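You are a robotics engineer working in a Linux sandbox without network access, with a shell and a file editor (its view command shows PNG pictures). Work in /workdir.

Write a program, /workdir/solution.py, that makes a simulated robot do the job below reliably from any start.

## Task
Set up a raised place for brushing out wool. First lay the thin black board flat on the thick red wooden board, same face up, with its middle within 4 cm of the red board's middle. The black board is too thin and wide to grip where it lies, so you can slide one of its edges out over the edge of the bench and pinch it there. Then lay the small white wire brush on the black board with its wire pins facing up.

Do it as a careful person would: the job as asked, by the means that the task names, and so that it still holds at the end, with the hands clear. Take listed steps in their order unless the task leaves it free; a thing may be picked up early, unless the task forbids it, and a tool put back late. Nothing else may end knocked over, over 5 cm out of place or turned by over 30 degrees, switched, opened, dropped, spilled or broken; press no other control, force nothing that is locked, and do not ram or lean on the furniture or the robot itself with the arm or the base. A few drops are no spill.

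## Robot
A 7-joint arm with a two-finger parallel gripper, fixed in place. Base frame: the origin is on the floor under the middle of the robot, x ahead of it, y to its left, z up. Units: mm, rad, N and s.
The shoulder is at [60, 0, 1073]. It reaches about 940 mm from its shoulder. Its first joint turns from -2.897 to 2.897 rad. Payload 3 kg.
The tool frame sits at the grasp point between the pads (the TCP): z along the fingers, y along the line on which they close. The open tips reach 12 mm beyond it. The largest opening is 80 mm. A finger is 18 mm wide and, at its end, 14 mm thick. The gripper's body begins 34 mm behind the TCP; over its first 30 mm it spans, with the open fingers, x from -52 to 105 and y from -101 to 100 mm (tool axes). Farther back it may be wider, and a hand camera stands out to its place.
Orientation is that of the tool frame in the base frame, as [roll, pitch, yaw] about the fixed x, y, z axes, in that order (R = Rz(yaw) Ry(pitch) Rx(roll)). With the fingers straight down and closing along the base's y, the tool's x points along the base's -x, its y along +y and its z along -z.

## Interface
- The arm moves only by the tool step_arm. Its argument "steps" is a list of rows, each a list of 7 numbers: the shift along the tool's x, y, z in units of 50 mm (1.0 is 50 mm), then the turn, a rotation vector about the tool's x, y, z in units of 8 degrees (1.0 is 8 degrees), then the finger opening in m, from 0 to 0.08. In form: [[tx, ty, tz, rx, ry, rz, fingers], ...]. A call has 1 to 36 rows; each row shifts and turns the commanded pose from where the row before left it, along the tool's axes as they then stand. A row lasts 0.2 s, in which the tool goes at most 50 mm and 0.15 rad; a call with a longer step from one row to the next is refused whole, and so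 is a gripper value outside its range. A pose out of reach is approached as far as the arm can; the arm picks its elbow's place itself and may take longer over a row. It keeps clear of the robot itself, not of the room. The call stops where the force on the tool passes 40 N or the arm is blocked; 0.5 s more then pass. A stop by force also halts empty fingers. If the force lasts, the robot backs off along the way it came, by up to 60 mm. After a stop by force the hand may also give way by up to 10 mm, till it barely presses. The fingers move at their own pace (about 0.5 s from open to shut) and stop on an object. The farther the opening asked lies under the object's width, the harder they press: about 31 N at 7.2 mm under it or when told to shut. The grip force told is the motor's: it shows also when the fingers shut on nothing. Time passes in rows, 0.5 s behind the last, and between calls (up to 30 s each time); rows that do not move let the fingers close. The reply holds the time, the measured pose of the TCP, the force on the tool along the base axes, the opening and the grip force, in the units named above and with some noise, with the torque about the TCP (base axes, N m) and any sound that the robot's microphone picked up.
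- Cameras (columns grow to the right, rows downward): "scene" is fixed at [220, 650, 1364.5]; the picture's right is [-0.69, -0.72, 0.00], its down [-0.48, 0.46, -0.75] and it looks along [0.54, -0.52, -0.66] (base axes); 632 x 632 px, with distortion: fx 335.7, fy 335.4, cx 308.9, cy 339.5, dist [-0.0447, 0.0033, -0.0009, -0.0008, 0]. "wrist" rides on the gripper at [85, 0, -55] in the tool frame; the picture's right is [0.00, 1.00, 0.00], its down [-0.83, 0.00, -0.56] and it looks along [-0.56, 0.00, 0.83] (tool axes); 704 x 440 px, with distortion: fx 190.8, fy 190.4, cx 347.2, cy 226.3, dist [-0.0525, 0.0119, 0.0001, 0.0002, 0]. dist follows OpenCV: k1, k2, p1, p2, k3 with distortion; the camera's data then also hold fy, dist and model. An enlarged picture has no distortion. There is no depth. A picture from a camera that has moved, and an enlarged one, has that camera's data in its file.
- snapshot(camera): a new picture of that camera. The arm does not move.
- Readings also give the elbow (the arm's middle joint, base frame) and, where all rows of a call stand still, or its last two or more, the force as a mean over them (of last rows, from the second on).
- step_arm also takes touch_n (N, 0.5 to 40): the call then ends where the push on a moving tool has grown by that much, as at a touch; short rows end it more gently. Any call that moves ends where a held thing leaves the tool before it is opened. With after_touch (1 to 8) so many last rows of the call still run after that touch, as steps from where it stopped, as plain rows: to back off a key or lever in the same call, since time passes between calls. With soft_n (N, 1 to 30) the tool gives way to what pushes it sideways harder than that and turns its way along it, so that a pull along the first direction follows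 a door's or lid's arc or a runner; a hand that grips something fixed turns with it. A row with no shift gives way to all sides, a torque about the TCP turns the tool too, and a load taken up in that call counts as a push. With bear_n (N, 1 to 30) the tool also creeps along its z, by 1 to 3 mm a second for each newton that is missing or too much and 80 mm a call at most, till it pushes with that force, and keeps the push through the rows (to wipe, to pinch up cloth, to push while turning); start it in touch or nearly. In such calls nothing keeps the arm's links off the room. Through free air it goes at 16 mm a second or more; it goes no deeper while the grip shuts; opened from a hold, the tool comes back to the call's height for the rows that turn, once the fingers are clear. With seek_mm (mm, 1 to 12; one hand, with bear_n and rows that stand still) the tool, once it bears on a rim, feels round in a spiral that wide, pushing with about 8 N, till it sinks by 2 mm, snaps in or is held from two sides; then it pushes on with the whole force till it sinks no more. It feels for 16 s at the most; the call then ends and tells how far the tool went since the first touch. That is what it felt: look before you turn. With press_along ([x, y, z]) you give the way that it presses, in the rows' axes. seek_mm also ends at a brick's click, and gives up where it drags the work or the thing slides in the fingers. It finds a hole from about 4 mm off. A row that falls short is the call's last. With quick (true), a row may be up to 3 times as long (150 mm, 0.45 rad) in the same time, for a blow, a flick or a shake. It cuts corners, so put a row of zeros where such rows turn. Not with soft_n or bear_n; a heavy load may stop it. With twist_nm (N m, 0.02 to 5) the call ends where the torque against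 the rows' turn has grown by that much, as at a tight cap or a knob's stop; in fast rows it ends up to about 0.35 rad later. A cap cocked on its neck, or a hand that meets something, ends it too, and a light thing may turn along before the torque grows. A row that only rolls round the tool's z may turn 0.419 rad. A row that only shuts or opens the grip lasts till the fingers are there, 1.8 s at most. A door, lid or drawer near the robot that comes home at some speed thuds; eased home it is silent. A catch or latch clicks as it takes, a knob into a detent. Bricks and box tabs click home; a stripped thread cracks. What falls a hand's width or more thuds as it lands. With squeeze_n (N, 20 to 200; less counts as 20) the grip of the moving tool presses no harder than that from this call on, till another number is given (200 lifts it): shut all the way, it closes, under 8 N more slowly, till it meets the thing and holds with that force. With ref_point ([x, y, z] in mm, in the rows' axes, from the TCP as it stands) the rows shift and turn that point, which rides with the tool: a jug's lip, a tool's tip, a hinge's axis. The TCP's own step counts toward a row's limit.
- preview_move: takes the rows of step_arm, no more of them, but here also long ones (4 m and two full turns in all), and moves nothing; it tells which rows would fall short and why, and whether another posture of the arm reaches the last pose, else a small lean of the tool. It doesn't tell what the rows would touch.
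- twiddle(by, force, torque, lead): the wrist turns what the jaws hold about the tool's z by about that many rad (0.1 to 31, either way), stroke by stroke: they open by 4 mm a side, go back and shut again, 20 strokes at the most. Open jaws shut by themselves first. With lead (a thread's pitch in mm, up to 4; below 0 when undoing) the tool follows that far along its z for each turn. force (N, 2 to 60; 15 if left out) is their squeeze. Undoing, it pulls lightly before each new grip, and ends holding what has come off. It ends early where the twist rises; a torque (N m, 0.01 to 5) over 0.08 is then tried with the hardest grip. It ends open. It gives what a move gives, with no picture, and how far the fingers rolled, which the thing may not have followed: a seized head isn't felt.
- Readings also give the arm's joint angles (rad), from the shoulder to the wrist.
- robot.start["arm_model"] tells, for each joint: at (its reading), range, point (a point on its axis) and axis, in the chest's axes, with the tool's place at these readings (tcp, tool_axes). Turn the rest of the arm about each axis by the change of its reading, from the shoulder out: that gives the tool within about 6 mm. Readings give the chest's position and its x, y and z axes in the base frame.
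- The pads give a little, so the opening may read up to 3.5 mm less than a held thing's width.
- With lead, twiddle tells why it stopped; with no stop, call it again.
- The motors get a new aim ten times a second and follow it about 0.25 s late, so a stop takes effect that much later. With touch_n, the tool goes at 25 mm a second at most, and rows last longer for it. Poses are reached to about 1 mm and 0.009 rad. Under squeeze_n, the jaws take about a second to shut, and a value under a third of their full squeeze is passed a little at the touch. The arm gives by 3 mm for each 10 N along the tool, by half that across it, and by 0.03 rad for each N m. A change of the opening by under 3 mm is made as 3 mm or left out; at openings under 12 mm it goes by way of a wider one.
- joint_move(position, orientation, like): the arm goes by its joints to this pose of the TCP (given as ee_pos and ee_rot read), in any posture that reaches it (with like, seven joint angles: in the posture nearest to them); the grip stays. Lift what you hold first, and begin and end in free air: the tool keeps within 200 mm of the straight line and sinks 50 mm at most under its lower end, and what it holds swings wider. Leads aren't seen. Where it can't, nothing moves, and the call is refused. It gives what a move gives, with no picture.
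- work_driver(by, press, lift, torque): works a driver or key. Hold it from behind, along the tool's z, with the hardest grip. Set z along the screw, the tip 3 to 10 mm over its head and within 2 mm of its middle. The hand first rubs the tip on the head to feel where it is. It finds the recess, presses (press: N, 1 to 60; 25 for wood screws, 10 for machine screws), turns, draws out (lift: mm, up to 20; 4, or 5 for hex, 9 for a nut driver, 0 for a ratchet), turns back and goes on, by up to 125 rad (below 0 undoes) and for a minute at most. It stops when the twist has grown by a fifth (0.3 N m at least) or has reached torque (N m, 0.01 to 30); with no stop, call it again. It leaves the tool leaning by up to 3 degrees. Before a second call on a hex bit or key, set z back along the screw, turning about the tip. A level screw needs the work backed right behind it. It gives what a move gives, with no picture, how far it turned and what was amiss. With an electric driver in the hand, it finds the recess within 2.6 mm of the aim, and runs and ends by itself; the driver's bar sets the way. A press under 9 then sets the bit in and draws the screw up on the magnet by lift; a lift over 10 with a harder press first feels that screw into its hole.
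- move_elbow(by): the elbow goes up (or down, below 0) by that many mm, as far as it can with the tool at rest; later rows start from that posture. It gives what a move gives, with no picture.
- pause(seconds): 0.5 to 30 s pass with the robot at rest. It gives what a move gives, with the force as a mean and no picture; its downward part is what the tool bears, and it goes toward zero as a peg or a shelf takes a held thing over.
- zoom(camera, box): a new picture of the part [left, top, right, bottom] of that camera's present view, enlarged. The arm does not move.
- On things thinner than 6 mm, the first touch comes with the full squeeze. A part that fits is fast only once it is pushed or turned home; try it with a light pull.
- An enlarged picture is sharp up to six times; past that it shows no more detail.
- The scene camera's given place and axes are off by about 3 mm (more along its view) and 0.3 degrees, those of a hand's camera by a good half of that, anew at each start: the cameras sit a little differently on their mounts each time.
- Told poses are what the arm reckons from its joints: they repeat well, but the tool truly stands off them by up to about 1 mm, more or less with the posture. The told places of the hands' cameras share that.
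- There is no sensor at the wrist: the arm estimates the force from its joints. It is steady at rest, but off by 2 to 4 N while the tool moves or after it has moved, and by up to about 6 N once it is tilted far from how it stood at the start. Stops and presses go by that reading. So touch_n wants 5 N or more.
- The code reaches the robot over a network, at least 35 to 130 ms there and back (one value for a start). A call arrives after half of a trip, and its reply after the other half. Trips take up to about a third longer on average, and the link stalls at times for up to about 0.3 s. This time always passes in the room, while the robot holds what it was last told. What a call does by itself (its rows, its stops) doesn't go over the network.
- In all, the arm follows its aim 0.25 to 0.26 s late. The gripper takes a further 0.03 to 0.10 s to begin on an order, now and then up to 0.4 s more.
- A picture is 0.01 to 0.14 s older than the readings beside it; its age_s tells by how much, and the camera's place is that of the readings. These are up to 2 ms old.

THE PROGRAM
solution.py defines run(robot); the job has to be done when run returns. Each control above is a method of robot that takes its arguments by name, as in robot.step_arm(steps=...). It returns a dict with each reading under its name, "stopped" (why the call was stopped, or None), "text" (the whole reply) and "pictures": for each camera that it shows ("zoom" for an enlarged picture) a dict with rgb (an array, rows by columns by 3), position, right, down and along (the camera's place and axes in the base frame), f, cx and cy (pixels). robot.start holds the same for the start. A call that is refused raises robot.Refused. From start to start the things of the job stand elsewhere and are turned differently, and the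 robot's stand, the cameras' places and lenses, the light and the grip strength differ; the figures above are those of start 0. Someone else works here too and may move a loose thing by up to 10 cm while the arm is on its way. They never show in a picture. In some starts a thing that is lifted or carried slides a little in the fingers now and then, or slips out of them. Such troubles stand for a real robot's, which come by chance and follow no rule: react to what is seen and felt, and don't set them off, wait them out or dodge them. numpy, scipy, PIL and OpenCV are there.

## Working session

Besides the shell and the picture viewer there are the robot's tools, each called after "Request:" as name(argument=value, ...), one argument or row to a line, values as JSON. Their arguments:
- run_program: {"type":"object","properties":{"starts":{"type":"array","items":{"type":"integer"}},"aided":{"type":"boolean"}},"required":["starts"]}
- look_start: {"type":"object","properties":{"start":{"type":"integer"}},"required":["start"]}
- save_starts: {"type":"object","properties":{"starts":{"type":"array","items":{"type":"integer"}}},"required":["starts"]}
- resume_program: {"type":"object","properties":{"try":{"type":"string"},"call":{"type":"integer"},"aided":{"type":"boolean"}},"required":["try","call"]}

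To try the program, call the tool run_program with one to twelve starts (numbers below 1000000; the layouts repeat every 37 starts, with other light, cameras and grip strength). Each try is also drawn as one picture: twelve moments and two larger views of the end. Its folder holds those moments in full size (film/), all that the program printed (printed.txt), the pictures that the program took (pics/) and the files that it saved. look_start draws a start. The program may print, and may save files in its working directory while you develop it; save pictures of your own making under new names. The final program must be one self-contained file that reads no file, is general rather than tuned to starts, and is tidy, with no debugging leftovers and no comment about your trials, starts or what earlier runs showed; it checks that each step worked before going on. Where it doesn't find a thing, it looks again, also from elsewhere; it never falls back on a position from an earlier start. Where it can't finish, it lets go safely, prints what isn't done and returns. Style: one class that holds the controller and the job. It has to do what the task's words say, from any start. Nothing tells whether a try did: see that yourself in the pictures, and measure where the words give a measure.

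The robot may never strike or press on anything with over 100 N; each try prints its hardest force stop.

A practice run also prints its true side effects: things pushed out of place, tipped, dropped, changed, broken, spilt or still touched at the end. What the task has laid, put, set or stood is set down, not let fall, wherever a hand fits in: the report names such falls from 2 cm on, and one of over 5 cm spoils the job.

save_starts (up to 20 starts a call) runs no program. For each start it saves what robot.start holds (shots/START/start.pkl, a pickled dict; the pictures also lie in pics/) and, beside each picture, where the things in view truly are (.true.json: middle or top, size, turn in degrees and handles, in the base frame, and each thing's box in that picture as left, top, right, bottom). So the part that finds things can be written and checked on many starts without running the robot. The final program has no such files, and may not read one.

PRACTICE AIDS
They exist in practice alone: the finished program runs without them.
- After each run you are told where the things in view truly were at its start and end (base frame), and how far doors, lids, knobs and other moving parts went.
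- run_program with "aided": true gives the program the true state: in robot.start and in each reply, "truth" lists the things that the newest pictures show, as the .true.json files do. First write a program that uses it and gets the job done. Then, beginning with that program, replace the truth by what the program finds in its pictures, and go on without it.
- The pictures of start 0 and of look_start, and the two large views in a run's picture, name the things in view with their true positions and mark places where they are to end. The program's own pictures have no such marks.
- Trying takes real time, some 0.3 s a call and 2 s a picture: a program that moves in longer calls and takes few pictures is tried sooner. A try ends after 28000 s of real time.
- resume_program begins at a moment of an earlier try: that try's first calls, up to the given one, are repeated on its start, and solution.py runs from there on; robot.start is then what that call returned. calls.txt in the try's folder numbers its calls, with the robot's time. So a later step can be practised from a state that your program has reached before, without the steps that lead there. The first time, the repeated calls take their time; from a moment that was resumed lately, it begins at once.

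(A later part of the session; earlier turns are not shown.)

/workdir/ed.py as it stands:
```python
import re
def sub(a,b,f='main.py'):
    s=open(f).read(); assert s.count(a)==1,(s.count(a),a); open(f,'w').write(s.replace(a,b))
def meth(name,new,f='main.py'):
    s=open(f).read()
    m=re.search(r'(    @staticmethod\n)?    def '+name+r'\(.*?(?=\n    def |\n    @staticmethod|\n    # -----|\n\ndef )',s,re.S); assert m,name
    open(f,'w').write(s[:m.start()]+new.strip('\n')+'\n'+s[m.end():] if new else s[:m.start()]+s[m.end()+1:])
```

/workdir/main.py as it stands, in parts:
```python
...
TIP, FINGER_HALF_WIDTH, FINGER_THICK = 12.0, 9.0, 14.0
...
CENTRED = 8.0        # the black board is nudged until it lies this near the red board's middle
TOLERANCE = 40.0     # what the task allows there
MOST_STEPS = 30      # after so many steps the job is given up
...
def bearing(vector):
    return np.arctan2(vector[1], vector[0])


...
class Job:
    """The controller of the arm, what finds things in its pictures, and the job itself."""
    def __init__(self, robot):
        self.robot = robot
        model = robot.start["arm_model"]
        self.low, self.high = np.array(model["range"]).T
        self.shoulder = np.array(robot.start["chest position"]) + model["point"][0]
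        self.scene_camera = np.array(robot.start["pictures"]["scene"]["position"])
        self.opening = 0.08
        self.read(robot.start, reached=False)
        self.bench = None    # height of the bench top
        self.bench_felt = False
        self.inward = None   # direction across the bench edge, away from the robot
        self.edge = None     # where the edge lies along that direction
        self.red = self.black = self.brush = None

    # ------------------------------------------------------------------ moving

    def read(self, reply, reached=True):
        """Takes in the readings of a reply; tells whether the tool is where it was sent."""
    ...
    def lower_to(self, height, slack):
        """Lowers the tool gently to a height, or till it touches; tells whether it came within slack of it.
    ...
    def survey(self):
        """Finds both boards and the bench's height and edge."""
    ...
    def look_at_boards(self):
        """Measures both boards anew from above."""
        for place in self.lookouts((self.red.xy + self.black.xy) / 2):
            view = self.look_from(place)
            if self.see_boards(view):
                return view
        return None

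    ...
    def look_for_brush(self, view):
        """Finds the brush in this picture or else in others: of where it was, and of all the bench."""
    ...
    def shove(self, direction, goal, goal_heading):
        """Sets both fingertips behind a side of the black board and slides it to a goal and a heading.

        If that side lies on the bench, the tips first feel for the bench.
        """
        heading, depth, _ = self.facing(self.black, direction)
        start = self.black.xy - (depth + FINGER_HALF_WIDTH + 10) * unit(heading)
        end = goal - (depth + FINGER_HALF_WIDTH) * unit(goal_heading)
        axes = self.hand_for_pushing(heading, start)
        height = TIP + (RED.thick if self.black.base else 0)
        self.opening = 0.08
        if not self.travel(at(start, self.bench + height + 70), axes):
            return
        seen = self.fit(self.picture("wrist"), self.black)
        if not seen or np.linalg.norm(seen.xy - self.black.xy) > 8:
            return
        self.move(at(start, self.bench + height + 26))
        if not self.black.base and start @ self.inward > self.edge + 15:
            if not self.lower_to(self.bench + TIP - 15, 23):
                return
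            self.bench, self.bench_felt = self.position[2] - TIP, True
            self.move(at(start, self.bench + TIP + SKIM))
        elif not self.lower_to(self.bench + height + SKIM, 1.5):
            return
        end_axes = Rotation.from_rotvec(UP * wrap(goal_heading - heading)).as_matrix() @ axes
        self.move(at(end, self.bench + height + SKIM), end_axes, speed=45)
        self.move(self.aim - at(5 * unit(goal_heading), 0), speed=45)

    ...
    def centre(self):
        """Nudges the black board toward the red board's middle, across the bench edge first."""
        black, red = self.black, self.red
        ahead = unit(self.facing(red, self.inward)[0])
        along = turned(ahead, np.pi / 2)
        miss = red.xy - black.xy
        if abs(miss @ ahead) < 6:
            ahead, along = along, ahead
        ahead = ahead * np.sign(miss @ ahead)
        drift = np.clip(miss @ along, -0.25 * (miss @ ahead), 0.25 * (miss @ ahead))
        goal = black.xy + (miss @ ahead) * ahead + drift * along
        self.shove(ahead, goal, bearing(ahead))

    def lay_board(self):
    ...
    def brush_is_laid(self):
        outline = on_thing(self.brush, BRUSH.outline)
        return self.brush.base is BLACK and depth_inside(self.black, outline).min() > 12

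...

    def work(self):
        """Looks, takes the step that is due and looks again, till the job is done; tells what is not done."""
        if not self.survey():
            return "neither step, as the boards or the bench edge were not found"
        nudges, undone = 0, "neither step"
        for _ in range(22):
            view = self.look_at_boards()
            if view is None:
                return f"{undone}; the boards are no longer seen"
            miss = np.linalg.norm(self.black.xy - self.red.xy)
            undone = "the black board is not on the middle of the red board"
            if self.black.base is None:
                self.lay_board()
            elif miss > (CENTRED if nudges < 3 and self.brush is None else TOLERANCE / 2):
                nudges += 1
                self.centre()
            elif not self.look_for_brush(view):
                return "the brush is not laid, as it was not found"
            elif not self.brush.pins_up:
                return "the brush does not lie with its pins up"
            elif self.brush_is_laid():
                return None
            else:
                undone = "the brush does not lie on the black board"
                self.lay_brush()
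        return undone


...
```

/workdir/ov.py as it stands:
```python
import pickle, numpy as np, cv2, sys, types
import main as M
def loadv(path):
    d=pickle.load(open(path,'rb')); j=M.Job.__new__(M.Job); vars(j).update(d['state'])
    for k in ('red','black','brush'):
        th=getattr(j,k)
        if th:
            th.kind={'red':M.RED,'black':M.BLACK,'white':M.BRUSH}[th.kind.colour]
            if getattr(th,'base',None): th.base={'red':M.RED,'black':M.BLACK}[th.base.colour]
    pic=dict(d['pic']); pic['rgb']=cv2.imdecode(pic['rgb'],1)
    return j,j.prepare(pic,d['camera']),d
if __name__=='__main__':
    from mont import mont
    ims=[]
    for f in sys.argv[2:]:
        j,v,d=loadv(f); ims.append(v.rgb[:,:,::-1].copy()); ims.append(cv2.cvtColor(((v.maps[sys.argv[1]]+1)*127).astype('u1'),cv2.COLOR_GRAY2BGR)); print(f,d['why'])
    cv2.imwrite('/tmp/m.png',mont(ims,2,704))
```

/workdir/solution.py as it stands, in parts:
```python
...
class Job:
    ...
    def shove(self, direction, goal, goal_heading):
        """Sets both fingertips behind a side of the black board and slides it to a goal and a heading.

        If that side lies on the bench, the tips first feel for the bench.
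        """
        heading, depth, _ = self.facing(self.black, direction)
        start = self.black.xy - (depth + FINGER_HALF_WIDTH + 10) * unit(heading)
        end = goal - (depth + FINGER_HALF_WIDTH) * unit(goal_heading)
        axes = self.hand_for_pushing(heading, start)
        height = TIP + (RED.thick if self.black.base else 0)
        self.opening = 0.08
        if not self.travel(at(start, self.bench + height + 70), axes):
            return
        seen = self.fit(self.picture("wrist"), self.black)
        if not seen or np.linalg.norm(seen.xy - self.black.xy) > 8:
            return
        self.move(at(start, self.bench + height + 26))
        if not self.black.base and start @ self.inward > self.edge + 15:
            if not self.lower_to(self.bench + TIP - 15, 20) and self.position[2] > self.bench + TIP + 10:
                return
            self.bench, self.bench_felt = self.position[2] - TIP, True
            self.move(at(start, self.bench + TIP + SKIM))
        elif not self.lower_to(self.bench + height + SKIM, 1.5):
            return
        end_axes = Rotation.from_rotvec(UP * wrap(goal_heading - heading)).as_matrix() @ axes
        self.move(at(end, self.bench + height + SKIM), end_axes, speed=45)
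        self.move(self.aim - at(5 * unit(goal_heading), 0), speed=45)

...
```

```bash
cd /workdir && python3 - <<'E'
from ed import *
sub('''            if not self.lower_to(self.bench + TIP - 15, 23):
                return
''','''            self.lower_to(self.bench + TIP - 15, 20)
            if self.position[2] > self.bench + TIP + 11:
                return
''')
s=open('main.py').read()
i=s.index('    def work(self):')
s=s[:i]+'''    def assess(self):
        """Looks at the work; gives the step that is due, if there is one, and what is not done."""
        view = self.look_at_boards()
        if view is None:
            return None, "the boards are no longer seen, so neither step is confirmed"
        miss = np.linalg.norm(self.black.xy - self.red.xy)
        if self.black.base is None:
            return self.lay_board, "the black board does not lie on the red board, nor the brush on it"
        if miss > (CENTRED if self.nudges < 3 and self.brush is None else TOLERANCE / 2):
            return self.centre, f"the black board lies {miss:.0f} mm off the red board's middle"
        if not self.look_for_brush(view):
            return None, "the brush is not laid, as it was not found"
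        if not self.brush.pins_up:
            return None, "the brush does not lie with its pins up"
        if not self.brush_is_laid():
            return self.lay_brush, "the brush does not lie on the black board"
        return None, None

    def work(self):
        """Looks, takes the step that is due and looks again, till the job is done; tells what is not done."""
        if not self.survey():
            return "neither step, as the boards or the bench edge were not found"
        step, undone = self.assess()
        for _ in range(MOST_STEPS):
            if step is None:
                break
            step()
            step, undone = self.assess()
        return undone


def run(robot):
    undone = Job(robot).work()
    print("Done." if undone is None else f"Not done: {undone}.")
'''
open('main.py','w').write(s)
sub('''        self.red = self.black = self.brush = None
''','''        self.red = self.black = self.brush = None
        self.nudges = 0
''')
sub('''        self.shove(ahead, goal, bearing(ahead))
''','''        self.nudges += 1
        self.shove(ahead, goal, bearing(ahead))
''')
E
cat ev.py; cat tv.py; ls sel | wc -l; ls runs/01[01]*/view*.pkl | wc -l
```

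```text
import glob, sys, pickle, numpy as np, cv2
import main as M
from ov import loadv
from cs import tt
from multiprocessing import Pool
cv2.setNumThreads(1)
PERT={'none':(1,0,0,0),'dark':(.7,0,0,4),'bright':(1.25,0,0,0),'warm':(1,.08,.8,4),'cold':(1,-.08,.8,4),'darkwarm':(.75,.08,1.,6),'brightcold':(1.2,-.08,1.,6)}
def one(a):
    f,pn=a; j,v,d=loadv(f); g,c,b,n=PERT[pn]
    if d['why']=='spot_red': return []
    if pn!='none':
        im=v.rgb.astype('f4')*np.float32([g*(1+c),g,g*(1-c)])
        if b: im=cv2.GaussianBlur(im,(0,0),b)
        im+=np.random.default_rng(1).normal(0,n,im.shape).astype('f4') if n else 0
        pic=dict(d['pic']); pic['rgb']=im.clip(0,255).astype('u1'); v=j.prepare(pic,d['camera'])
    B,R,W=tt(d,'black',M.BLACK),tt(d,'red',M.RED),tt(d,'wire',M.BRUSH); out=[]
    def rec(tag,th,t): out.append((pn,tag,f,np.linalg.norm(th.xy-t.xy) if th else np.nan,th.share if th else np.nan,abs(th.z-t.z) if th else np.nan,th.fringe if th else np.nan))
    why=d['why']
    if why=='survey':
        red=j.find(v,M.RED,j.bench+np.arange(-120,121,30),j.red.xy,250,free_height=True); rec('s-red',red,R)
        if red:
            j.red=red; j.bench=red.z; j.black=j.find(v,M.BLACK,[j.bench],red.xy,700); rec('s-black',j.black,B)
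            if j.black:
                ok=j.find_edge(v); out.append((pn,'edge',f,abs(R.xy@j.inward-129.5-j.edge) if ok else np.nan,1,abs(np.degrees(M.bearing(j.inward))-45) if ok else np.nan,0))
    elif why=='look_at_boards':
        ok=j.see_boards(v); rec('red',ok and j.red,R); rec('black',ok and j.black,B)
        if ok and j.black.base:
            ok=j.see_brush(v,v.position[:2],450)
            if ok or W and W.z>815: rec('brush-b',ok and j.brush,W)
            if ok and not j.brush.pins_up: out.append((pn,'PINS',f,np.nan,0,0,0))
    elif why=='shove': rec('shove',j.fit(v,j.black),j.black)
    elif why in('look_for_brush','reach_brush'):
        if why=='reach_brush' and np.linalg.norm(j.brush.xy-W.xy)<15:
            rec('hover-'+('hi' if v.position[2]>925 else 'lo'),j.refit(v,j.brush,[j.red,j.black]),W)
        elif why=='look_for_brush' or v.position[2]>925:
            ok=j.see_brush(v,v.position[:2] if why=='look_for_brush' else j.brush.xy,450 if why=='look_for_brush' else 150); rec('brush',ok and j.brush,W)
            if ok and not j.brush.pins_up: out.append((pn,'PINS',f,np.nan,0,0,0))
    return out
if __name__=='__main__':
    files=sorted(glob.glob(sys.argv[1]+'/view*.pkl')); perts=sys.argv[2].split(',') if len(sys.argv)>2 and sys.argv[2]!='all' else list(PERT)
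    with Pool() as p: res=sum(p.map(one,[(f,pn) for pn in perts for f in files],8),[])
    pickle.dump(res,open('/tmp/ev.pkl','wb'))
    for tag in sorted({r[1] for r in res}):
        o=tag.ljust(9)
        for pn in perts:
            a=np.array([r[3:] for r in res if r[:2]==(pn,tag)],float)
            if not len(a): continue
            ok=~np.isnan(a[:,0])
            o+=f"|{pn[:7]} {(~ok).sum()}/{len(a)}"+(f" e{a[ok,0].max():.0f} s{a[ok,1].min():.2f} z{a[ok,2].max():.0f} "+(f"f{np.median(a[ok,3]):.1f}" if pn=='none' else '') if ok.any() else '')
        print(o)
from util import *
import main, time
from main import *
class R: pass
np.set_printoptions(linewidth=200,suppress=True,precision=1)
for i in range(37):
    s,t=load(i); r=R(); r.start=s; j=Job(r); o=f'{i:2d}'; t0=time.time()
    for c in('wrist','scene'):
        v=j.prepare(s['pictures'][c],c); level=j.position[2]
        m=j.match(v,RED,np.arange(level - 420, level - 120, 30),j.shoulder[:2],900)
        f=j.fit(v,m,True)
        o+=f' | {c} {m.score:.2f} '+(f"{f.xy-t['red wooden board']['centre'][:2]} z{f.z-800:+.1f} yaw{np.degrees(wrap(f.yaw+np.pi/4,np.pi)):+.1f} sh {f.share:.2f} iv {f.in_view:.2f}" if f else 'none').ljust(52)
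    print(o,f'{time.time()-t0:.1f}s')
9
281
```

```bash
cd /workdir && timeout 550 python3 tv.py; nproc
```

```text
 0 | wrist 1.41 [52.4 88.7] z-100.4 yaw-89.2 sh 0.72 iv 1.00         | scene 1.76 [-1.4  2.5] z+0.3 yaw+0.4 sh 0.86 iv 1.00            0.7s
 1 | wrist 1.65 [-0.3 -5.1] z-4.1 yaw-0.1 sh 0.89 iv 0.94            | scene 1.86 [3.8 3.1] z+7.0 yaw-0.5 sh 1.00 iv 1.00              0.6s
 2 | wrist 1.63 [-5.3 -1.7] z-0.2 yaw+0.0 sh 0.93 iv 0.90            | scene 1.83 [-4.8 -3. ] z+5.1 yaw-0.1 sh 1.00 iv 1.00            0.7s
 3 | wrist 1.84 [-2.1  0.5] z-0.6 yaw-0.2 sh 0.99 iv 1.00            | scene 1.75 [-0.9  4.1] z+1.2 yaw-0.3 sh 1.00 iv 1.00            0.7s
 4 | wrist 1.49 [ 3.6 -2.9] z-4.5 yaw-0.2 sh 0.97 iv 0.85            | scene 1.83 [-1.   9.6] z-0.4 yaw-0.5 sh 1.00 iv 1.00            0.8s
 5 | wrist 1.54 [65.5 90.1] z-84.0 yaw-89.1 sh 1.00 iv 0.71          | scene 1.87 [ 5.1 -1.4] z+0.3 yaw+0.1 sh 1.00 iv 1.00            0.7s
 6 | wrist 1.19 [ 17.1 -11.2] z-94.2 yaw-89.8 sh 0.85 iv 0.63        | scene 1.83 [3.1 4.8] z+2.1 yaw+0.2 sh 0.94 iv 1.00              0.7s
 7 | wrist 1.49 [45.7 89. ] z-96.8 yaw-89.5 sh 0.96 iv 0.70          | scene 1.80 [ 2.7 -2.7] z-1.4 yaw+0.2 sh 0.99 iv 1.00            0.6s
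 8 | wrist 1.38 [55.6 47.7] z-81.8 yaw+90.0 sh 0.72 iv 1.00          | scene 1.71 [6.9 0.9] z+2.4 yaw-0.5 sh 1.00 iv 1.00              0.6s
 9 | wrist 1.52 [65.8 78.2] z-71.9 yaw+90.0 sh 1.00 iv 0.72          | scene 1.82 [1.6 1.5] z+2.1 yaw-0.0 sh 0.94 iv 1.00              0.7s
10 | wrist 1.80 [ 2.4 -2. ] z+0.7 yaw-0.0 sh 1.00 iv 1.00            | scene 1.82 [-3.1  0.7] z+7.2 yaw+0.0 sh 0.97 iv 1.00            0.7s
11 | wrist 1.78 [-1.8  1.3] z+4.1 yaw-0.1 sh 1.00 iv 1.00            | scene 1.89 [2.6 3. ] z-6.2 yaw-0.3 sh 1.00 iv 1.00              0.6s
12 | wrist 1.53 [0.3 4.2] z-2.0 yaw-0.4 sh 1.00 iv 0.78              | scene 1.65 [-2.9 -1.8] z+5.3 yaw-0.0 sh 0.98 iv 1.00            0.7s
13 | wrist 1.61 [ 4.5 -4.7] z-1.0 yaw+0.0 sh 1.00 iv 0.93            | scene 1.89 [4.5 1.2] z+5.3 yaw-0.2 sh 1.00 iv 1.00              0.7s
14 | wrist 1.73 [-2.3 -1.5] z-2.1 yaw-0.0 sh 0.99 iv 1.00            | scene 1.83 [ -3.4 -87.2] z+41.9 yaw-0.4 sh 0.47 iv 1.00         0.6s
15 | wrist 1.47 [40.4 71.6] z-91.7 yaw-89.6 sh 0.89 iv 0.75          | scene 1.86 [ 4.7 -3.1] z+8.9 yaw-0.2 sh 0.99 iv 1.00            0.7s
16 | wrist 1.44 [-4.7  4.5] z-2.0 yaw-0.1 sh 1.00 iv 0.71            | scene 1.89 [-1.6  7.6] z+3.5 yaw+0.3 sh 1.00 iv 1.00            0.7s
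17 | wrist 1.40 [75.  64.1] z-79.6 yaw-89.8 sh 0.72 iv 1.00          | scene 1.86 [-0.1  2.5] z-4.2 yaw+0.4 sh 0.96 iv 1.00            0.6s
18 | wrist 1.87 [-1.7 -0.7] z+1.1 yaw-0.4 sh 1.00 iv 1.00            | scene 1.75 [-6.5  5.5] z+10.4 yaw+0.1 sh 0.85 iv 1.00           0.7s
19 | wrist 1.31 [30.2 42.1] z-82.5 yaw-89.8 sh 0.83 iv 0.73          | scene 1.84 [-3.8 -2.2] z+7.1 yaw-0.1 sh 1.00 iv 1.00            0.7s
20 | wrist 1.22 none                                                 | scene 1.88 [2.6 0.1] z+4.5 yaw+0.1 sh 1.00 iv 1.00              0.6s
21 | wrist 1.52 [54.  93.7] z-96.6 yaw-89.6 sh 0.74 iv 0.97          | scene 1.90 [-5.  3.] z+13.9 yaw-0.3 sh 0.99 iv 1.00             0.6s
22 | wrist 1.39 [48.7 66.7] z-100.7 yaw-89.9 sh 0.71 iv 1.00         | scene 1.84 [ -7.1 -63.7] z+30.8 yaw-0.7 sh 0.48 iv 1.00         0.7s
23 | wrist 1.62 [ 4.4 -5. ] z-1.3 yaw-0.4 sh 0.99 iv 0.88            | scene 1.85 [ 0.3 -0.9] z+5.8 yaw+0.1 sh 1.00 iv 1.00            0.6s
24 | wrist 1.75 [-0.2 -0.4] z-0.3 yaw-0.3 sh 1.00 iv 1.00            | scene 1.82 [1.7 2.2] z-3.9 yaw-0.0 sh 1.00 iv 1.00              0.6s
25 | wrist 1.69 [ 1.2 -1.3] z+1.0 yaw-0.1 sh 1.00 iv 0.90            | scene 1.62 [0.6 6.8] z+3.2 yaw+0.1 sh 1.00 iv 0.87              0.6s
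26 | wrist 1.84 [-0.5 -1.4] z+0.1 yaw-0.2 sh 1.00 iv 1.00            | scene 1.62 [-2.5  4.8] z+10.6 yaw+0.2 sh 0.92 iv 1.00           0.6s
27 | wrist 0.80 none                                                 | scene 1.85 [0.9 1.5] z+4.8 yaw-0.1 sh 0.96 iv 1.00              0.6s
28 | wrist 1.39 [40.3 32.3] z-93.1 yaw-89.9 sh 0.75 iv 0.91          | scene 1.74 [-1.3 -4. ] z-0.7 yaw-0.1 sh 0.96 iv 1.00            0.6s
29 | wrist 1.37 [45.9 82.7] z-102.6 yaw-89.7 sh 0.70 iv 0.99         | scene 1.86 [-0.4 -0.9] z-0.2 yaw+0.3 sh 0.99 iv 1.00            0.6s
30 | wrist 1.48 [-2.3  0.2] z-1.7 yaw-0.1 sh 0.95 iv 0.81            | scene 1.86 [-1.6  0.6] z+3.7 yaw-0.2 sh 1.00 iv 1.00            0.6s
31 | wrist 1.73 [-1.  -3.1] z-1.8 yaw-0.2 sh 1.00 iv 1.00            | scene 1.82 [2.2 4.8] z-2.4 yaw-0.4 sh 1.00 iv 1.00              0.7s
32 | wrist 1.56 [ 2.  -4.3] z+3.9 yaw-0.1 sh 0.87 iv 0.85            | scene 1.89 [-11.3   9.6] z-7.4 yaw-0.2 sh 1.00 iv 1.00          0.6s
33 | wrist 1.35 [29.3 36.9] z-79.3 yaw-89.6 sh 0.89 iv 0.66          | scene 1.84 [ 0.4 -3.4] z+2.3 yaw-0.0 sh 1.00 iv 1.00            0.7s
34 | wrist 0.94 none                                                 | scene 1.81 [3.1 0.9] z+7.7 yaw+0.3 sh 0.96 iv 1.00              0.7s
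35 | wrist 1.72 [-3.  -2.2] z-1.4 yaw-0.2 sh 0.90 iv 1.00            | scene 1.77 [-0.2  0.2] z+1.3 yaw-0.8 sh 0.99 iv 1.00            0.7s
36 | wrist 1.10 none                                                 | scene 1.60 [-6.4 -3.8] z+10.4 yaw+0.1 sh 0.89 iv 1.00           0.6s
2
```

```bash
cd /workdir && cat main.py dbg.py > solution.py && python3 -m pyflakes main.py 2>&1 | head; awk 'length>120' main.py | wc -l; cat odd.py
```

```text
python3.13: No module named pyflakes
0
import sys,re,glob,numpy as np
for d in sorted(glob.glob(f'runs/{sys.argv[1]}_*'),key=lambda d:int(d.split('start')[1])):
    s=open(d+'/log.txt').read()
    def mn(tag):
        v=[float(x) for x in re.findall(tag+r' \w+ \[.*?sh ([\d.]+)',s)]; return min(v) if v else None
    g=max([float(x) for x in re.findall(r'gap [\d.]+/([\d.]+)',s)])
    print(d[5:], 'grip',g,'shares',mn('RED'),mn('BLACK'),mn('BRUSH'),'steps',' '.join(x[:6] for x in re.findall(r'^> (slide_out|carry|centre|lay_brush)',s,re.M)),'grips',len(re.findall('choose_grip',s)),'looks',len(re.findall('snapshot',s)))
    for l in s.split('\n'):
        if re.search('stopped in row.*(left|limit|short|block)|REFUSED|lower_to False|see_boards False|Trace|Error',l): print('     ',re.sub(' +',' ',l)[:190])
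```

Request:
run_program(
  starts=[54,55,56,57,58,59,60,61,62,63],
  aided=true,
)

```text
start 54: the program ran to its end; ended at 91 s after 54 calls; force stops 0; side effects: none; picture: runs/012_start54/film.png
truly, at the start (base frame, mm): black sorting board middle [665.0, 170.0, 803.0], turned -45.0 degrees; red wooden board middle [459.0, 417.0, 809.0], turned 45.0 degrees; wire slicker brush middle [774.0, 400.0, 812.0], turned 45.0 degrees
truly, at the end (base frame, mm): black sorting board middle [459.0, 419.0, 821.0], turned -45.0 degrees; red wooden board middle [459.0, 417.0, 809.0], turned 45.0 degrees; wire slicker brush middle [460.0, 417.0, 837.0], turned 45.0 degrees; cross-tip screwdriver middle [515.0, 600.0, 813.0], turned -41.0 degrees; thin gap gauge middle [553.0, 653.0, 807.0], turned -48.0 degrees; tool drawer middle [417.0, 545.0, 695.0], slid to 0.0 (shut 0.0, open 300.0); hand brush middle [597.0, 781.0, 839.0], turned -39.0 degrees; wool scale tare button middle [352.0, 776.0, 819.0], slid to -0.0 (shut 0.0, open 2.0)
truly, parts that move: tool drawer slides from 0 (shut) to 300 (open) mm: 0 at the start, 0 to 0 on the way, 0 at the end; wool scale tare button slides from 0 (shut) to 2 (open) mm: -0 at the start, -0 to -0 on the way, -0 at the end; card drawer slides from 0 (shut) to 300 (open) mm: 0 at the start, 0 to 0 on the way, 0 at the end; small drum turns from 0 (shut) to 360 (open) degrees: 0 at the start, 0 to 0 on the way, 0 at the end; wing drawer slides from 0 (shut) to 300 (open) mm: 0 at the start, 0 to 0 on the way, 0 at the end; pulley side bearing block slides from -2 (shut) to 4 (open) mm: 0.1 at the start, 0.1 to 0.1 on the way, 0.1 at the end; pulley side rear cap screw turns from 0 (shut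) to 360 (open) degrees: -0 at the start, -0 to -0 on the way, -0 at the end; pulley side front block screw turns from 0 (shut) to 360 (open) degrees: -0 at the start, -0 to -0 on the way, -0 at the end
Done.

start 55: the program ran to its end; ended at 95 s after 60 calls; force stops 0; side effects: none; picture: runs/012_start55/film.png
truly, at the start (base frame, mm): black sorting board middle [665.0, 170.0, 803.0], turned -45.0 degrees; red wooden board middle [460.0, 417.0, 809.0], turned 45.0 degrees; wire slicker brush middle [774.0, 400.0, 812.0], turned 45.0 degrees; cross-tip screwdriver middle [515.0, 600.0, 813.0], turned -41.0 degrees; tool drawer middle [418.0, 545.0, 695.0], slid to 0.0 (shut 0.0, open 300.0); thin gap gauge middle [554.0, 653.0, 807.0], turned -48.0 degrees; wool scale tare button middle [353.0, 776.0, 819.0], slid to -0.0 (shut 0.0, open 2.0)
truly, at the end (base frame, mm): black sorting board middle [461.0, 417.0, 821.0], turned -45.0 degrees; red wooden board middle [460.0, 417.0, 809.0], turned 45.0 degrees; wire slicker brush middle [460.0, 420.0, 837.0], turned 44.0 degrees; cross-tip screwdriver middle [515.0, 600.0, 813.0], turned -41.0 degrees; thin gap gauge middle [554.0, 653.0, 807.0], turned -48.0 degrees; tool drawer middle [418.0, 545.0, 695.0], slid to 0.0 (shut 0.0, open 300.0); hand brush middle [598.0, 781.0, 839.0], turned -39.0 degrees; wool scale tare button middle [353.0, 776.0, 819.0], slid to -0.0 (shut 0.0, open 2.0)
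truly, parts that move: tool drawer slides from 0 (shut) to 300 (open) mm: 0 at the start, 0 to 0 on the way, 0 at the end; wool scale tare button slides from 0 (shut) to 2 (open) mm: -0 at the start, -0 to -0 on the way, -0 at the end; card drawer slides from 0 (shut) to 300 (open) mm: 0 at the start, 0 to 0 on the way, 0 at the end; small drum turns from 0 (shut) to 360 (open) degrees: 0 at the start, 0 to 0 on the way, 0 at the end; wing drawer slides from 0 (shut) to 300 (open) mm: 0 at the start, 0 to 0 on the way, 0 at the end; pulley side rear cap screw turns from 0 (shut) to 360 (open) degrees: -0 at the start, -0 to -0 on the way, -0 at the end; pulley side bearing block slides from -2 (shut) to 4 (open) mm: 0.1 at the start, 0.1 to 0.1 on the way, 0.1 at the end
Done.

start 56: the program ran to its end; ended at 88 s after 54 calls; force stops 0; side effects: none; picture: runs/012_start56/film.png
truly, at the start (base frame, mm): black sorting board middle [594.0, 99.0, 803.0], turned -45.0 degrees; red wooden board middle [389.0, 347.0, 809.0], turned 45.0 degrees; wire slicker brush middle [703.0, 329.0, 812.0], turned 45.0 degrees
truly, at the end (base frame, mm): black sorting board middle [390.0, 346.0, 821.0], turned -45.0 degrees; red wooden board middle [389.0, 347.0, 809.0], turned 45.0 degrees; wire slicker brush middle [391.0, 347.0, 837.0], turned 45.0 degrees; cross-tip screwdriver middle [444.0, 530.0, 813.0], turned -41.0 degrees; thin gap gauge middle [483.0, 582.0, 807.0], turned -48.0 degrees; hand brush middle [527.0, 711.0, 839.0], turned -39.0 degrees; wool scale tare button middle [282.0, 705.0, 819.0], slid to -0.0 (shut 0.0, open 2.0)
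truly, parts that move: tool drawer slides from 0 (shut) to 300 (open) mm: 0 at the start, 0 to 0 on the way, 0 at the end; wool scale tare button slides from 0 (shut) to 2 (open) mm: -0 at the start, -0 to -0 on the way, -0 at the end; small drum turns from 0 (shut) to 360 (open) degrees: 0 at the start, 0 to 0 on the way, 0 at the end; card drawer slides from 0 (shut) to 300 (open) mm: 0 at the start, 0 to 0 on the way, 0 at the end; pulley side bearing block slides from -2 (shut) to 4 (open) mm: 0.1 at the start, 0.1 to 0.1 on the way, 0.1 at the end; pulley side front block screw turns from 0 (shut) to 360 (open) degrees: -0 at the start, -0 to -0 on the way, -0 at the end; pulley side rear block screw turns from 0 (shut) to 360 (open) degrees: -0 at the start, -0 to -0 on the way, -0 at the end
Done.

start 57: the program ran to its end; ended at 87 s after 54 calls; force stops 0; side effects: none; picture: runs/012_start57/film.png
truly, at the start (base frame, mm): black sorting board middle [559.0, 135.0, 803.0], turned -45.0 degrees; red wooden board middle [353.0, 382.0, 809.0], turned 45.0 degrees; wire slicker brush middle [668.0, 364.0, 812.0], turned 45.0 degrees
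truly, at the end (base frame, mm): black sorting board middle [351.0, 383.0, 821.0], turned -45.0 degrees; red wooden board middle [353.0, 382.0, 809.0], turned 45.0 degrees; wire slicker brush middle [351.0, 381.0, 837.0], turned 45.0 degrees; cross-tip screwdriver middle [409.0, 565.0, 813.0], turned -41.0 degrees; thin gap gauge middle [447.0, 617.0, 807.0], turned -48.0 degrees; tool drawer middle [311.0, 510.0, 695.0], slid to 0.0 (shut 0.0, open 300.0); hand brush middle [491.0, 746.0, 839.0], turned -39.0 degrees; wool scale tare button middle [246.0, 741.0, 819.0], slid to -0.0 (shut 0.0, open 2.0)
truly, parts that move: tool drawer slides from 0 (shut) to 300 (open) mm: 0 at the start, 0 to 0 on the way, 0 at the end; wool scale tare button slides from 0 (shut) to 2 (open) mm: -0 at the start, -0 to -0 on the way, -0 at the end; card drawer slides from 0 (shut) to 300 (open) mm: 0 at the start, 0 to 0 on the way, 0 at the end; small drum turns from 0 (shut) to 360 (open) degrees: 0 at the start, 0 to 0 on the way, 0 at the end; wing drawer slides from 0 (shut) to 300 (open) mm: 0 at the start, 0 to 0 on the way, 0 at the end; pulley side bearing block slides from -2 (shut) to 4 (open) mm: 0.1 at the start, 0.1 to 0.1 on the way, 0.1 at the end; pulley side front block screw turns from 0 (shut) to 360 (open) degrees: -0 at the start, -0 to -0 on the way, -0 at the end
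Done.

start 58: the program ran to its end; ended at 91 s after 54 calls; force stops 0; side effects: none; picture: runs/012_start58/film.png
truly, at the start (base frame, mm): black sorting board middle [629.0, 205.0, 803.0], turned -45.0 degrees; red wooden board middle [424.0, 453.0, 809.0], turned 45.0 degrees; wire slicker brush middle [739.0, 435.0, 812.0], turned 45.0 degrees
truly, at the end (base frame, mm): black sorting board middle [424.0, 454.0, 821.0], turned -45.0 degrees; red wooden board middle [424.0, 453.0, 809.0], turned 45.0 degrees; wire slicker brush middle [424.0, 456.0, 837.0], turned 45.0 degrees; cross-tip screwdriver middle [480.0, 636.0, 813.0], turned -41.0 degrees; thin gap gauge middle [518.0, 688.0, 807.0], turned -48.0 degrees; hand brush middle [562.0, 817.0, 839.0], turned -39.0 degrees; wool scale tare button middle [317.0, 811.0, 819.0], slid to -0.0 (shut 0.0, open 2.0)
truly, parts that move: tool drawer slides from 0 (shut) to 300 (open) mm: 0 at the start, 0 to 0 on the way, 0 at the end; wool scale tare button slides from 0 (shut) to 2 (open) mm: -0 at the start, -0 to -0 on the way, -0 at the end; small drum turns from 0 (shut) to 360 (open) degrees: 0 at the start, 0 to 0 on the way, 0 at the end; card drawer slides from 0 (shut) to 300 (open) mm: 0 at the start, 0 to 0 on the way, 0 at the end; pulley side rear cap screw turns from 0 (shut) to 360 (open) degrees: -0 at the start, -0 to -0 on the way, -0 at the end; pulley side front block screw turns from 0 (shut) to 360 (open) degrees: -0 at the start, -0 to -0 on the way, -0 at the end; pulley side bearing block slides from -2 (shut) to 4 (open) mm: 0.1 at the start, 0.1 to 0.1 on the way, 0.1 at the end
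Done.

start 59: the program ran to its end; ended at 95 s after 58 calls; force stops 0; side effects: none; picture: runs/012_start59/film.png
truly, at the start (base frame, mm): black sorting board middle [665.0, 170.0, 803.0], turned -45.0 degrees; red wooden board middle [460.0, 417.0, 809.0], turned 45.0 degrees; wire slicker brush middle [774.0, 400.0, 812.0], turned 45.0 degrees
truly, at the end (base frame, mm): black sorting board middle [460.0, 418.0, 821.0], turned -45.0 degrees; red wooden board middle [460.0, 417.0, 809.0], turned 45.0 degrees; wire slicker brush middle [461.0, 418.0, 837.0], turned 45.0 degrees; cross-tip screwdriver middle [515.0, 600.0, 813.0], turned -41.0 degrees; thin gap gauge middle [554.0, 653.0, 807.0], turned -48.0 degrees; tool drawer middle [418.0, 545.0, 695.0], slid to 0.0 (shut 0.0, open 300.0); hand brush middle [598.0, 781.0, 839.0], turned -39.0 degrees; wool scale tare button middle [353.0, 776.0, 819.0], slid to -0.0 (shut 0.0, open 2.0)
truly, parts that move: tool drawer slides from 0 (shut) to 300 (open) mm: 0 at the start, 0 to 0 on the way, 0 at the end; wool scale tare button slides from 0 (shut) to 2 (open) mm: -0 at the start, -0 to -0 on the way, -0 at the end; card drawer slides from 0 (shut) to 300 (open) mm: 0 at the start, 0 to 0 on the way, 0 at the end; small drum turns from 0 (shut) to 360 (open) degrees: 0 at the start, 0 to 0 on the way, 0 at the end; wing drawer slides from 0 (shut) to 300 (open) mm: 0 at the start, 0 to 0 on the way, 0 at the end; pulley side bearing block slides from -2 (shut) to 4 (open) mm: 0.1 at the start, 0.1 to 0.1 on the way, 0.1 at the end; pulley side rear cap screw turns from 0 (shut) to 360 (open) degrees: -0 at the start, -0 to -0 on the way, -0 at the end; pulley side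 front block screw turns from 0 (shut) to 360 (open) degrees: -0 at the start, -0 to -0 on the way, -0 at the end
Done.

start 60: the program ran to its end; ended at 123 s after 79 calls; force stops 0; side effects: none; picture: runs/012_start60/film.png
truly, at the start (base frame, mm): black sorting board middle [700.0, 135.0, 803.0], turned -45.0 degrees; red wooden board middle [495.0, 382.0, 809.0], turned 45.0 degrees; wire slicker brush middle [809.0, 364.0, 812.0], turned 45.0 degrees; tool drawer middle [453.0, 510.0, 695.0], slid to 0.0 (shut 0.0, open 300.0); cross-tip screwdriver middle [550.0, 565.0, 813.0], turned -41.0 degrees; wool scale tare button middle [388.0, 741.0, 819.0], slid to -0.0 (shut 0.0, open 2.0)
truly, at the end (base frame, mm): black sorting board middle [493.0, 381.0, 821.0], turned -46.0 degrees; red wooden board middle [495.0, 382.0, 809.0], turned 45.0 degrees; wire slicker brush middle [492.0, 382.0, 837.0], turned 44.0 degrees; cross-tip screwdriver middle [550.0, 565.0, 813.0], turned -41.0 degrees; thin gap gauge middle [589.0, 618.0, 807.0], turned -48.0 degrees; tool drawer middle [453.0, 510.0, 695.0], slid to 0.0 (shut 0.0, open 300.0); hand brush middle [633.0, 746.0, 839.0], turned -39.0 degrees; wool scale tare button middle [388.0, 741.0, 819.0], slid to -0.0 (shut 0.0, open 2.0)
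truly, parts that move: tool drawer slides from 0 (shut) to 300 (open) mm: 0 at the start, 0 to 0 on the way, 0 at the end; wool scale tare button slides from 0 (shut) to 2 (open) mm: -0 at the start, -0 to -0 on the way, -0 at the end; card drawer slides from 0 (shut) to 300 (open) mm: 0 at the start, 0 to 0 on the way, 0 at the end; small drum turns from 0 (shut) to 360 (open) degrees: 0 at the start, 0 to 0 on the way, 0 at the end; wing drawer slides from 0 (shut) to 300 (open) mm: 0 at the start, 0 to 0 on the way, 0 at the end; pulley side rear cap screw turns from 0 (shut) to 360 (open) degrees: -0 at the start, -0 to -0 on the way, -0 at the end; pulley side bearing block slides from -2 (shut) to 4 (open) mm: 0.1 at the start, 0.1 to 0.1 on the way, 0.1 at the end
Done.

start 61: the program ran to its end; ended at 116 s after 70 calls; force stops 0; side effects: none; picture: runs/012_start61/film.png
truly, at the start (base frame, mm): black sorting board middle [629.0, 205.0, 803.0], turned -45.0 degrees; red wooden board middle [424.0, 453.0, 809.0], turned 45.0 degrees; wire slicker brush middle [739.0, 435.0, 812.0], turned 45.0 degrees
truly, at the end (base frame, mm): black sorting board middle [425.0, 451.0, 821.0], turned -47.0 degrees; red wooden board middle [424.0, 453.0, 809.0], turned 45.0 degrees; wire slicker brush middle [425.0, 449.0, 837.0], turned 41.0 degrees; cross-tip screwdriver middle [480.0, 635.0, 813.0], turned -41.0 degrees; thin gap gauge middle [518.0, 688.0, 807.0], turned -48.0 degrees; hand brush middle [562.0, 817.0, 839.0], turned -39.0 degrees; wool scale tare button middle [317.0, 811.0, 819.0], slid to -0.0 (shut 0.0, open 2.0)
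truly, parts that move: tool drawer slides from 0 (shut) to 300 (open) mm: 0 at the start, 0 to 0 on the way, 0 at the end; wool scale tare button slides from 0 (shut) to 2 (open) mm: -0 at the start, -0 to -0 on the way, -0 at the end; small drum turns from 0 (shut) to 360 (open) degrees: 0 at the start, 0 to 0 on the way, 0 at the end; card drawer slides from 0 (shut) to 300 (open) mm: 0 at the start, 0 to 0 on the way, 0 at the end; pulley side rear cap screw turns from 0 (shut) to 360 (open) degrees: -0 at the start, -0 to -0 on the way, -0 at the end; pulley side front block screw turns from 0 (shut) to 360 (open) degrees: -0 at the start, -0 to -0 on the way, -0 at the end; pulley side bearing block slides from -2 (shut) to 4 (open) mm: 0.1 at the start, 0.1 to 0.1 on the way, 0.1 at the end
Done.

start 62: the program ran to its end; ended at 89 s after 56 calls; force stops 0; side effects: none; picture: runs/012_start62/film.png
truly, at the start (base frame, mm): black sorting board middle [559.0, 205.0, 803.0], turned -45.0 degrees; red wooden board middle [354.0, 453.0, 809.0], turned 45.0 degrees; wire slicker brush middle [668.0, 435.0, 812.0], turned 45.0 degrees; card drawer middle [665.0, 227.0, 695.0], slid to 0.0 (shut 0.0, open 300.0)
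truly, at the end (base frame, mm): black sorting board middle [354.0, 453.0, 821.0], turned -45.0 degrees; red wooden board middle [354.0, 453.0, 809.0], turned 45.0 degrees; wire slicker brush middle [352.0, 458.0, 837.0], turned 45.0 degrees; cross-tip screwdriver middle [409.0, 635.0, 813.0], turned -41.0 degrees; thin gap gauge middle [447.0, 688.0, 807.0], turned -48.0 degrees; tool drawer middle [311.0, 580.0, 695.0], slid to 0.0 (shut 0.0, open 300.0); hand brush middle [492.0, 817.0, 839.0], turned -39.0 degrees; wool scale tare button middle [247.0, 811.0, 819.0], slid to -0.0 (shut 0.0, open 2.0)
truly, parts that move: card drawer slides from 0 (shut) to 300 (open) mm: 0 at the start, 0 to 0 on the way, 0 at the end; tool drawer slides from 0 (shut) to 300 (open) mm: 0 at the start, 0 to 0 on the way, 0 at the end; wool scale tare button slides from 0 (shut) to 2 (open) mm: -0 at the start, -0 to -0 on the way, -0 at the end; small drum turns from 0 (shut) to 360 (open) degrees: 0 at the start, 0 to 0 on the way, 0 at the end; wing drawer slides from 0 (shut) to 300 (open) mm: 0 at the start, 0 to 0 on the way, 0 at the end; pulley side bearing block slides from -2 (shut) to 4 (open) mm: 0.1 at the start, 0.1 to 0.1 on the way, 0.1 at the end; pulley side front block screw turns from 0 (shut) to 360 (open) degrees: -0 at the start, -0 to -0 on the way, -0 at the end
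Done.

start 63: the program ran to its end; ended at 96 s after 62 calls; force stops 0; side effects: none; picture: runs/012_start63/film.png
truly, at the start (base frame, mm): black sorting board middle [629.0, 64.0, 803.0], turned -45.0 degrees; red wooden board middle [424.0, 311.0, 809.0], turned 45.0 degrees; wire slicker brush middle [739.0, 293.0, 812.0], turned 45.0 degrees; cross-tip screwdriver middle [480.0, 494.0, 813.0], turned -41.0 degrees; thin gap gauge middle [518.0, 547.0, 807.0], turned -48.0 degrees; wool scale tare button middle [317.0, 670.0, 819.0], slid to -0.0 (shut 0.0, open 2.0); tool drawer middle [382.0, 439.0, 695.0], slid to 0.0 (shut 0.0, open 300.0); hand brush middle [562.0, 675.0, 839.0], turned -39.0 degrees; wool scale middle [332.0, 771.0, 809.0], turned -41.0 degrees
truly, at the end (base frame, mm): black sorting board middle [425.0, 314.0, 821.0], turned -45.0 degrees; red wooden board middle [424.0, 311.0, 809.0], turned 45.0 degrees; wire slicker brush middle [429.0, 317.0, 837.0], turned 46.0 degrees; cross-tip screwdriver middle [480.0, 494.0, 813.0], turned -41.0 degrees; thin gap gauge middle [518.0, 547.0, 807.0], turned -48.0 degrees; tool drawer middle [382.0, 439.0, 695.0], slid to 0.0 (shut 0.0, open 300.0); hand brush middle [562.0, 675.0, 839.0], turned -39.0 degrees; wool scale tare button middle [317.0, 670.0, 819.0], slid to -0.0 (shut 0.0, open 2.0)
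truly, parts that move: wool scale tare button slides from 0 (shut) to 2 (open) mm: -0 at the start, -0 to -0 on the way, -0 at the end; tool drawer slides from 0 (shut) to 300 (open) mm: 0 at the start, 0 to 0 on the way, 0 at the end; card drawer slides from 0 (shut) to 300 (open) mm: 0 at the start, 0 to 0 on the way, 0 at the end; small drum turns from 0 (shut) to 360 (open) degrees: 0 at the start, 0 to 0 on the way, 0 at the end; wing drawer slides from 0 (shut) to 300 (open) mm: 0 at the start, 0 to 0 on the way, 0 at the end; pulley side bearing block slides from -2 (shut) to 4 (open) mm: 0.1 at the start, 0.1 to 0.1 on the way, 0.1 at the end; pulley side front block screw turns from 0 (shut) to 360 (open) degrees: -0 at the start, -0 to -0 on the way, -0 at the end; pulley side rear block screw turns from 0 (shut) to 360 (open) degrees: -0 at the start, -0 to -0 on the way, -0 at the end
Done.
```

```bash
cd /workdir && python3 odd.py 012
```

```text
012_start54 grip 27.6 shares 1.0 0.67 0.87 steps slide_ carry centre lay_br grips 1 looks 11
012_start55 grip 30.6 shares 0.97 0.79 0.83 steps slide_ carry centre lay_br grips 2 looks 13
012_start56 grip 33.4 shares 1.0 0.87 0.94 steps slide_ carry centre lay_br grips 1 looks 11
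012_start57 grip 40.5 shares 1.0 0.88 0.93 steps slide_ carry centre lay_br grips 1 looks 11
012_start58 grip 31.4 shares 0.97 0.85 0.93 steps slide_ carry centre lay_br grips 1 looks 11
012_start59 grip 22.5 shares 0.99 0.88 0.96 steps slide_ carry centre lay_br grips 2 looks 13
012_start60 grip 37.5 shares 0.98 0.79 0.9 steps slide_ carry centre centre centre lay_br grips 2 looks 18
012_start61 grip 40.3 shares 0.95 0.74 0.64 steps slide_ carry centre lay_br lay_br grips 2 looks 14
       48 step_ t80.0 [ 44.6 694.9 857.3] F[0.2, -0.5, -0.8] gap 0.0/31.4 q[ 0.5 0.6 0.4 1.8 -0.3 0.8 -2.9] stopped in row 8: the held thing left the tool; the commande HELD [136.5 761.6 820. ] y4
       < lower_to False
012_start62 grip 44.4 shares 0.97 0.82 1.0 steps slide_ carry centre lay_br grips 1 looks 12
012_start63 grip 25.6 shares 0.96 0.83 0.89 steps slide_ carry centre lay_br grips 2 looks 14
```

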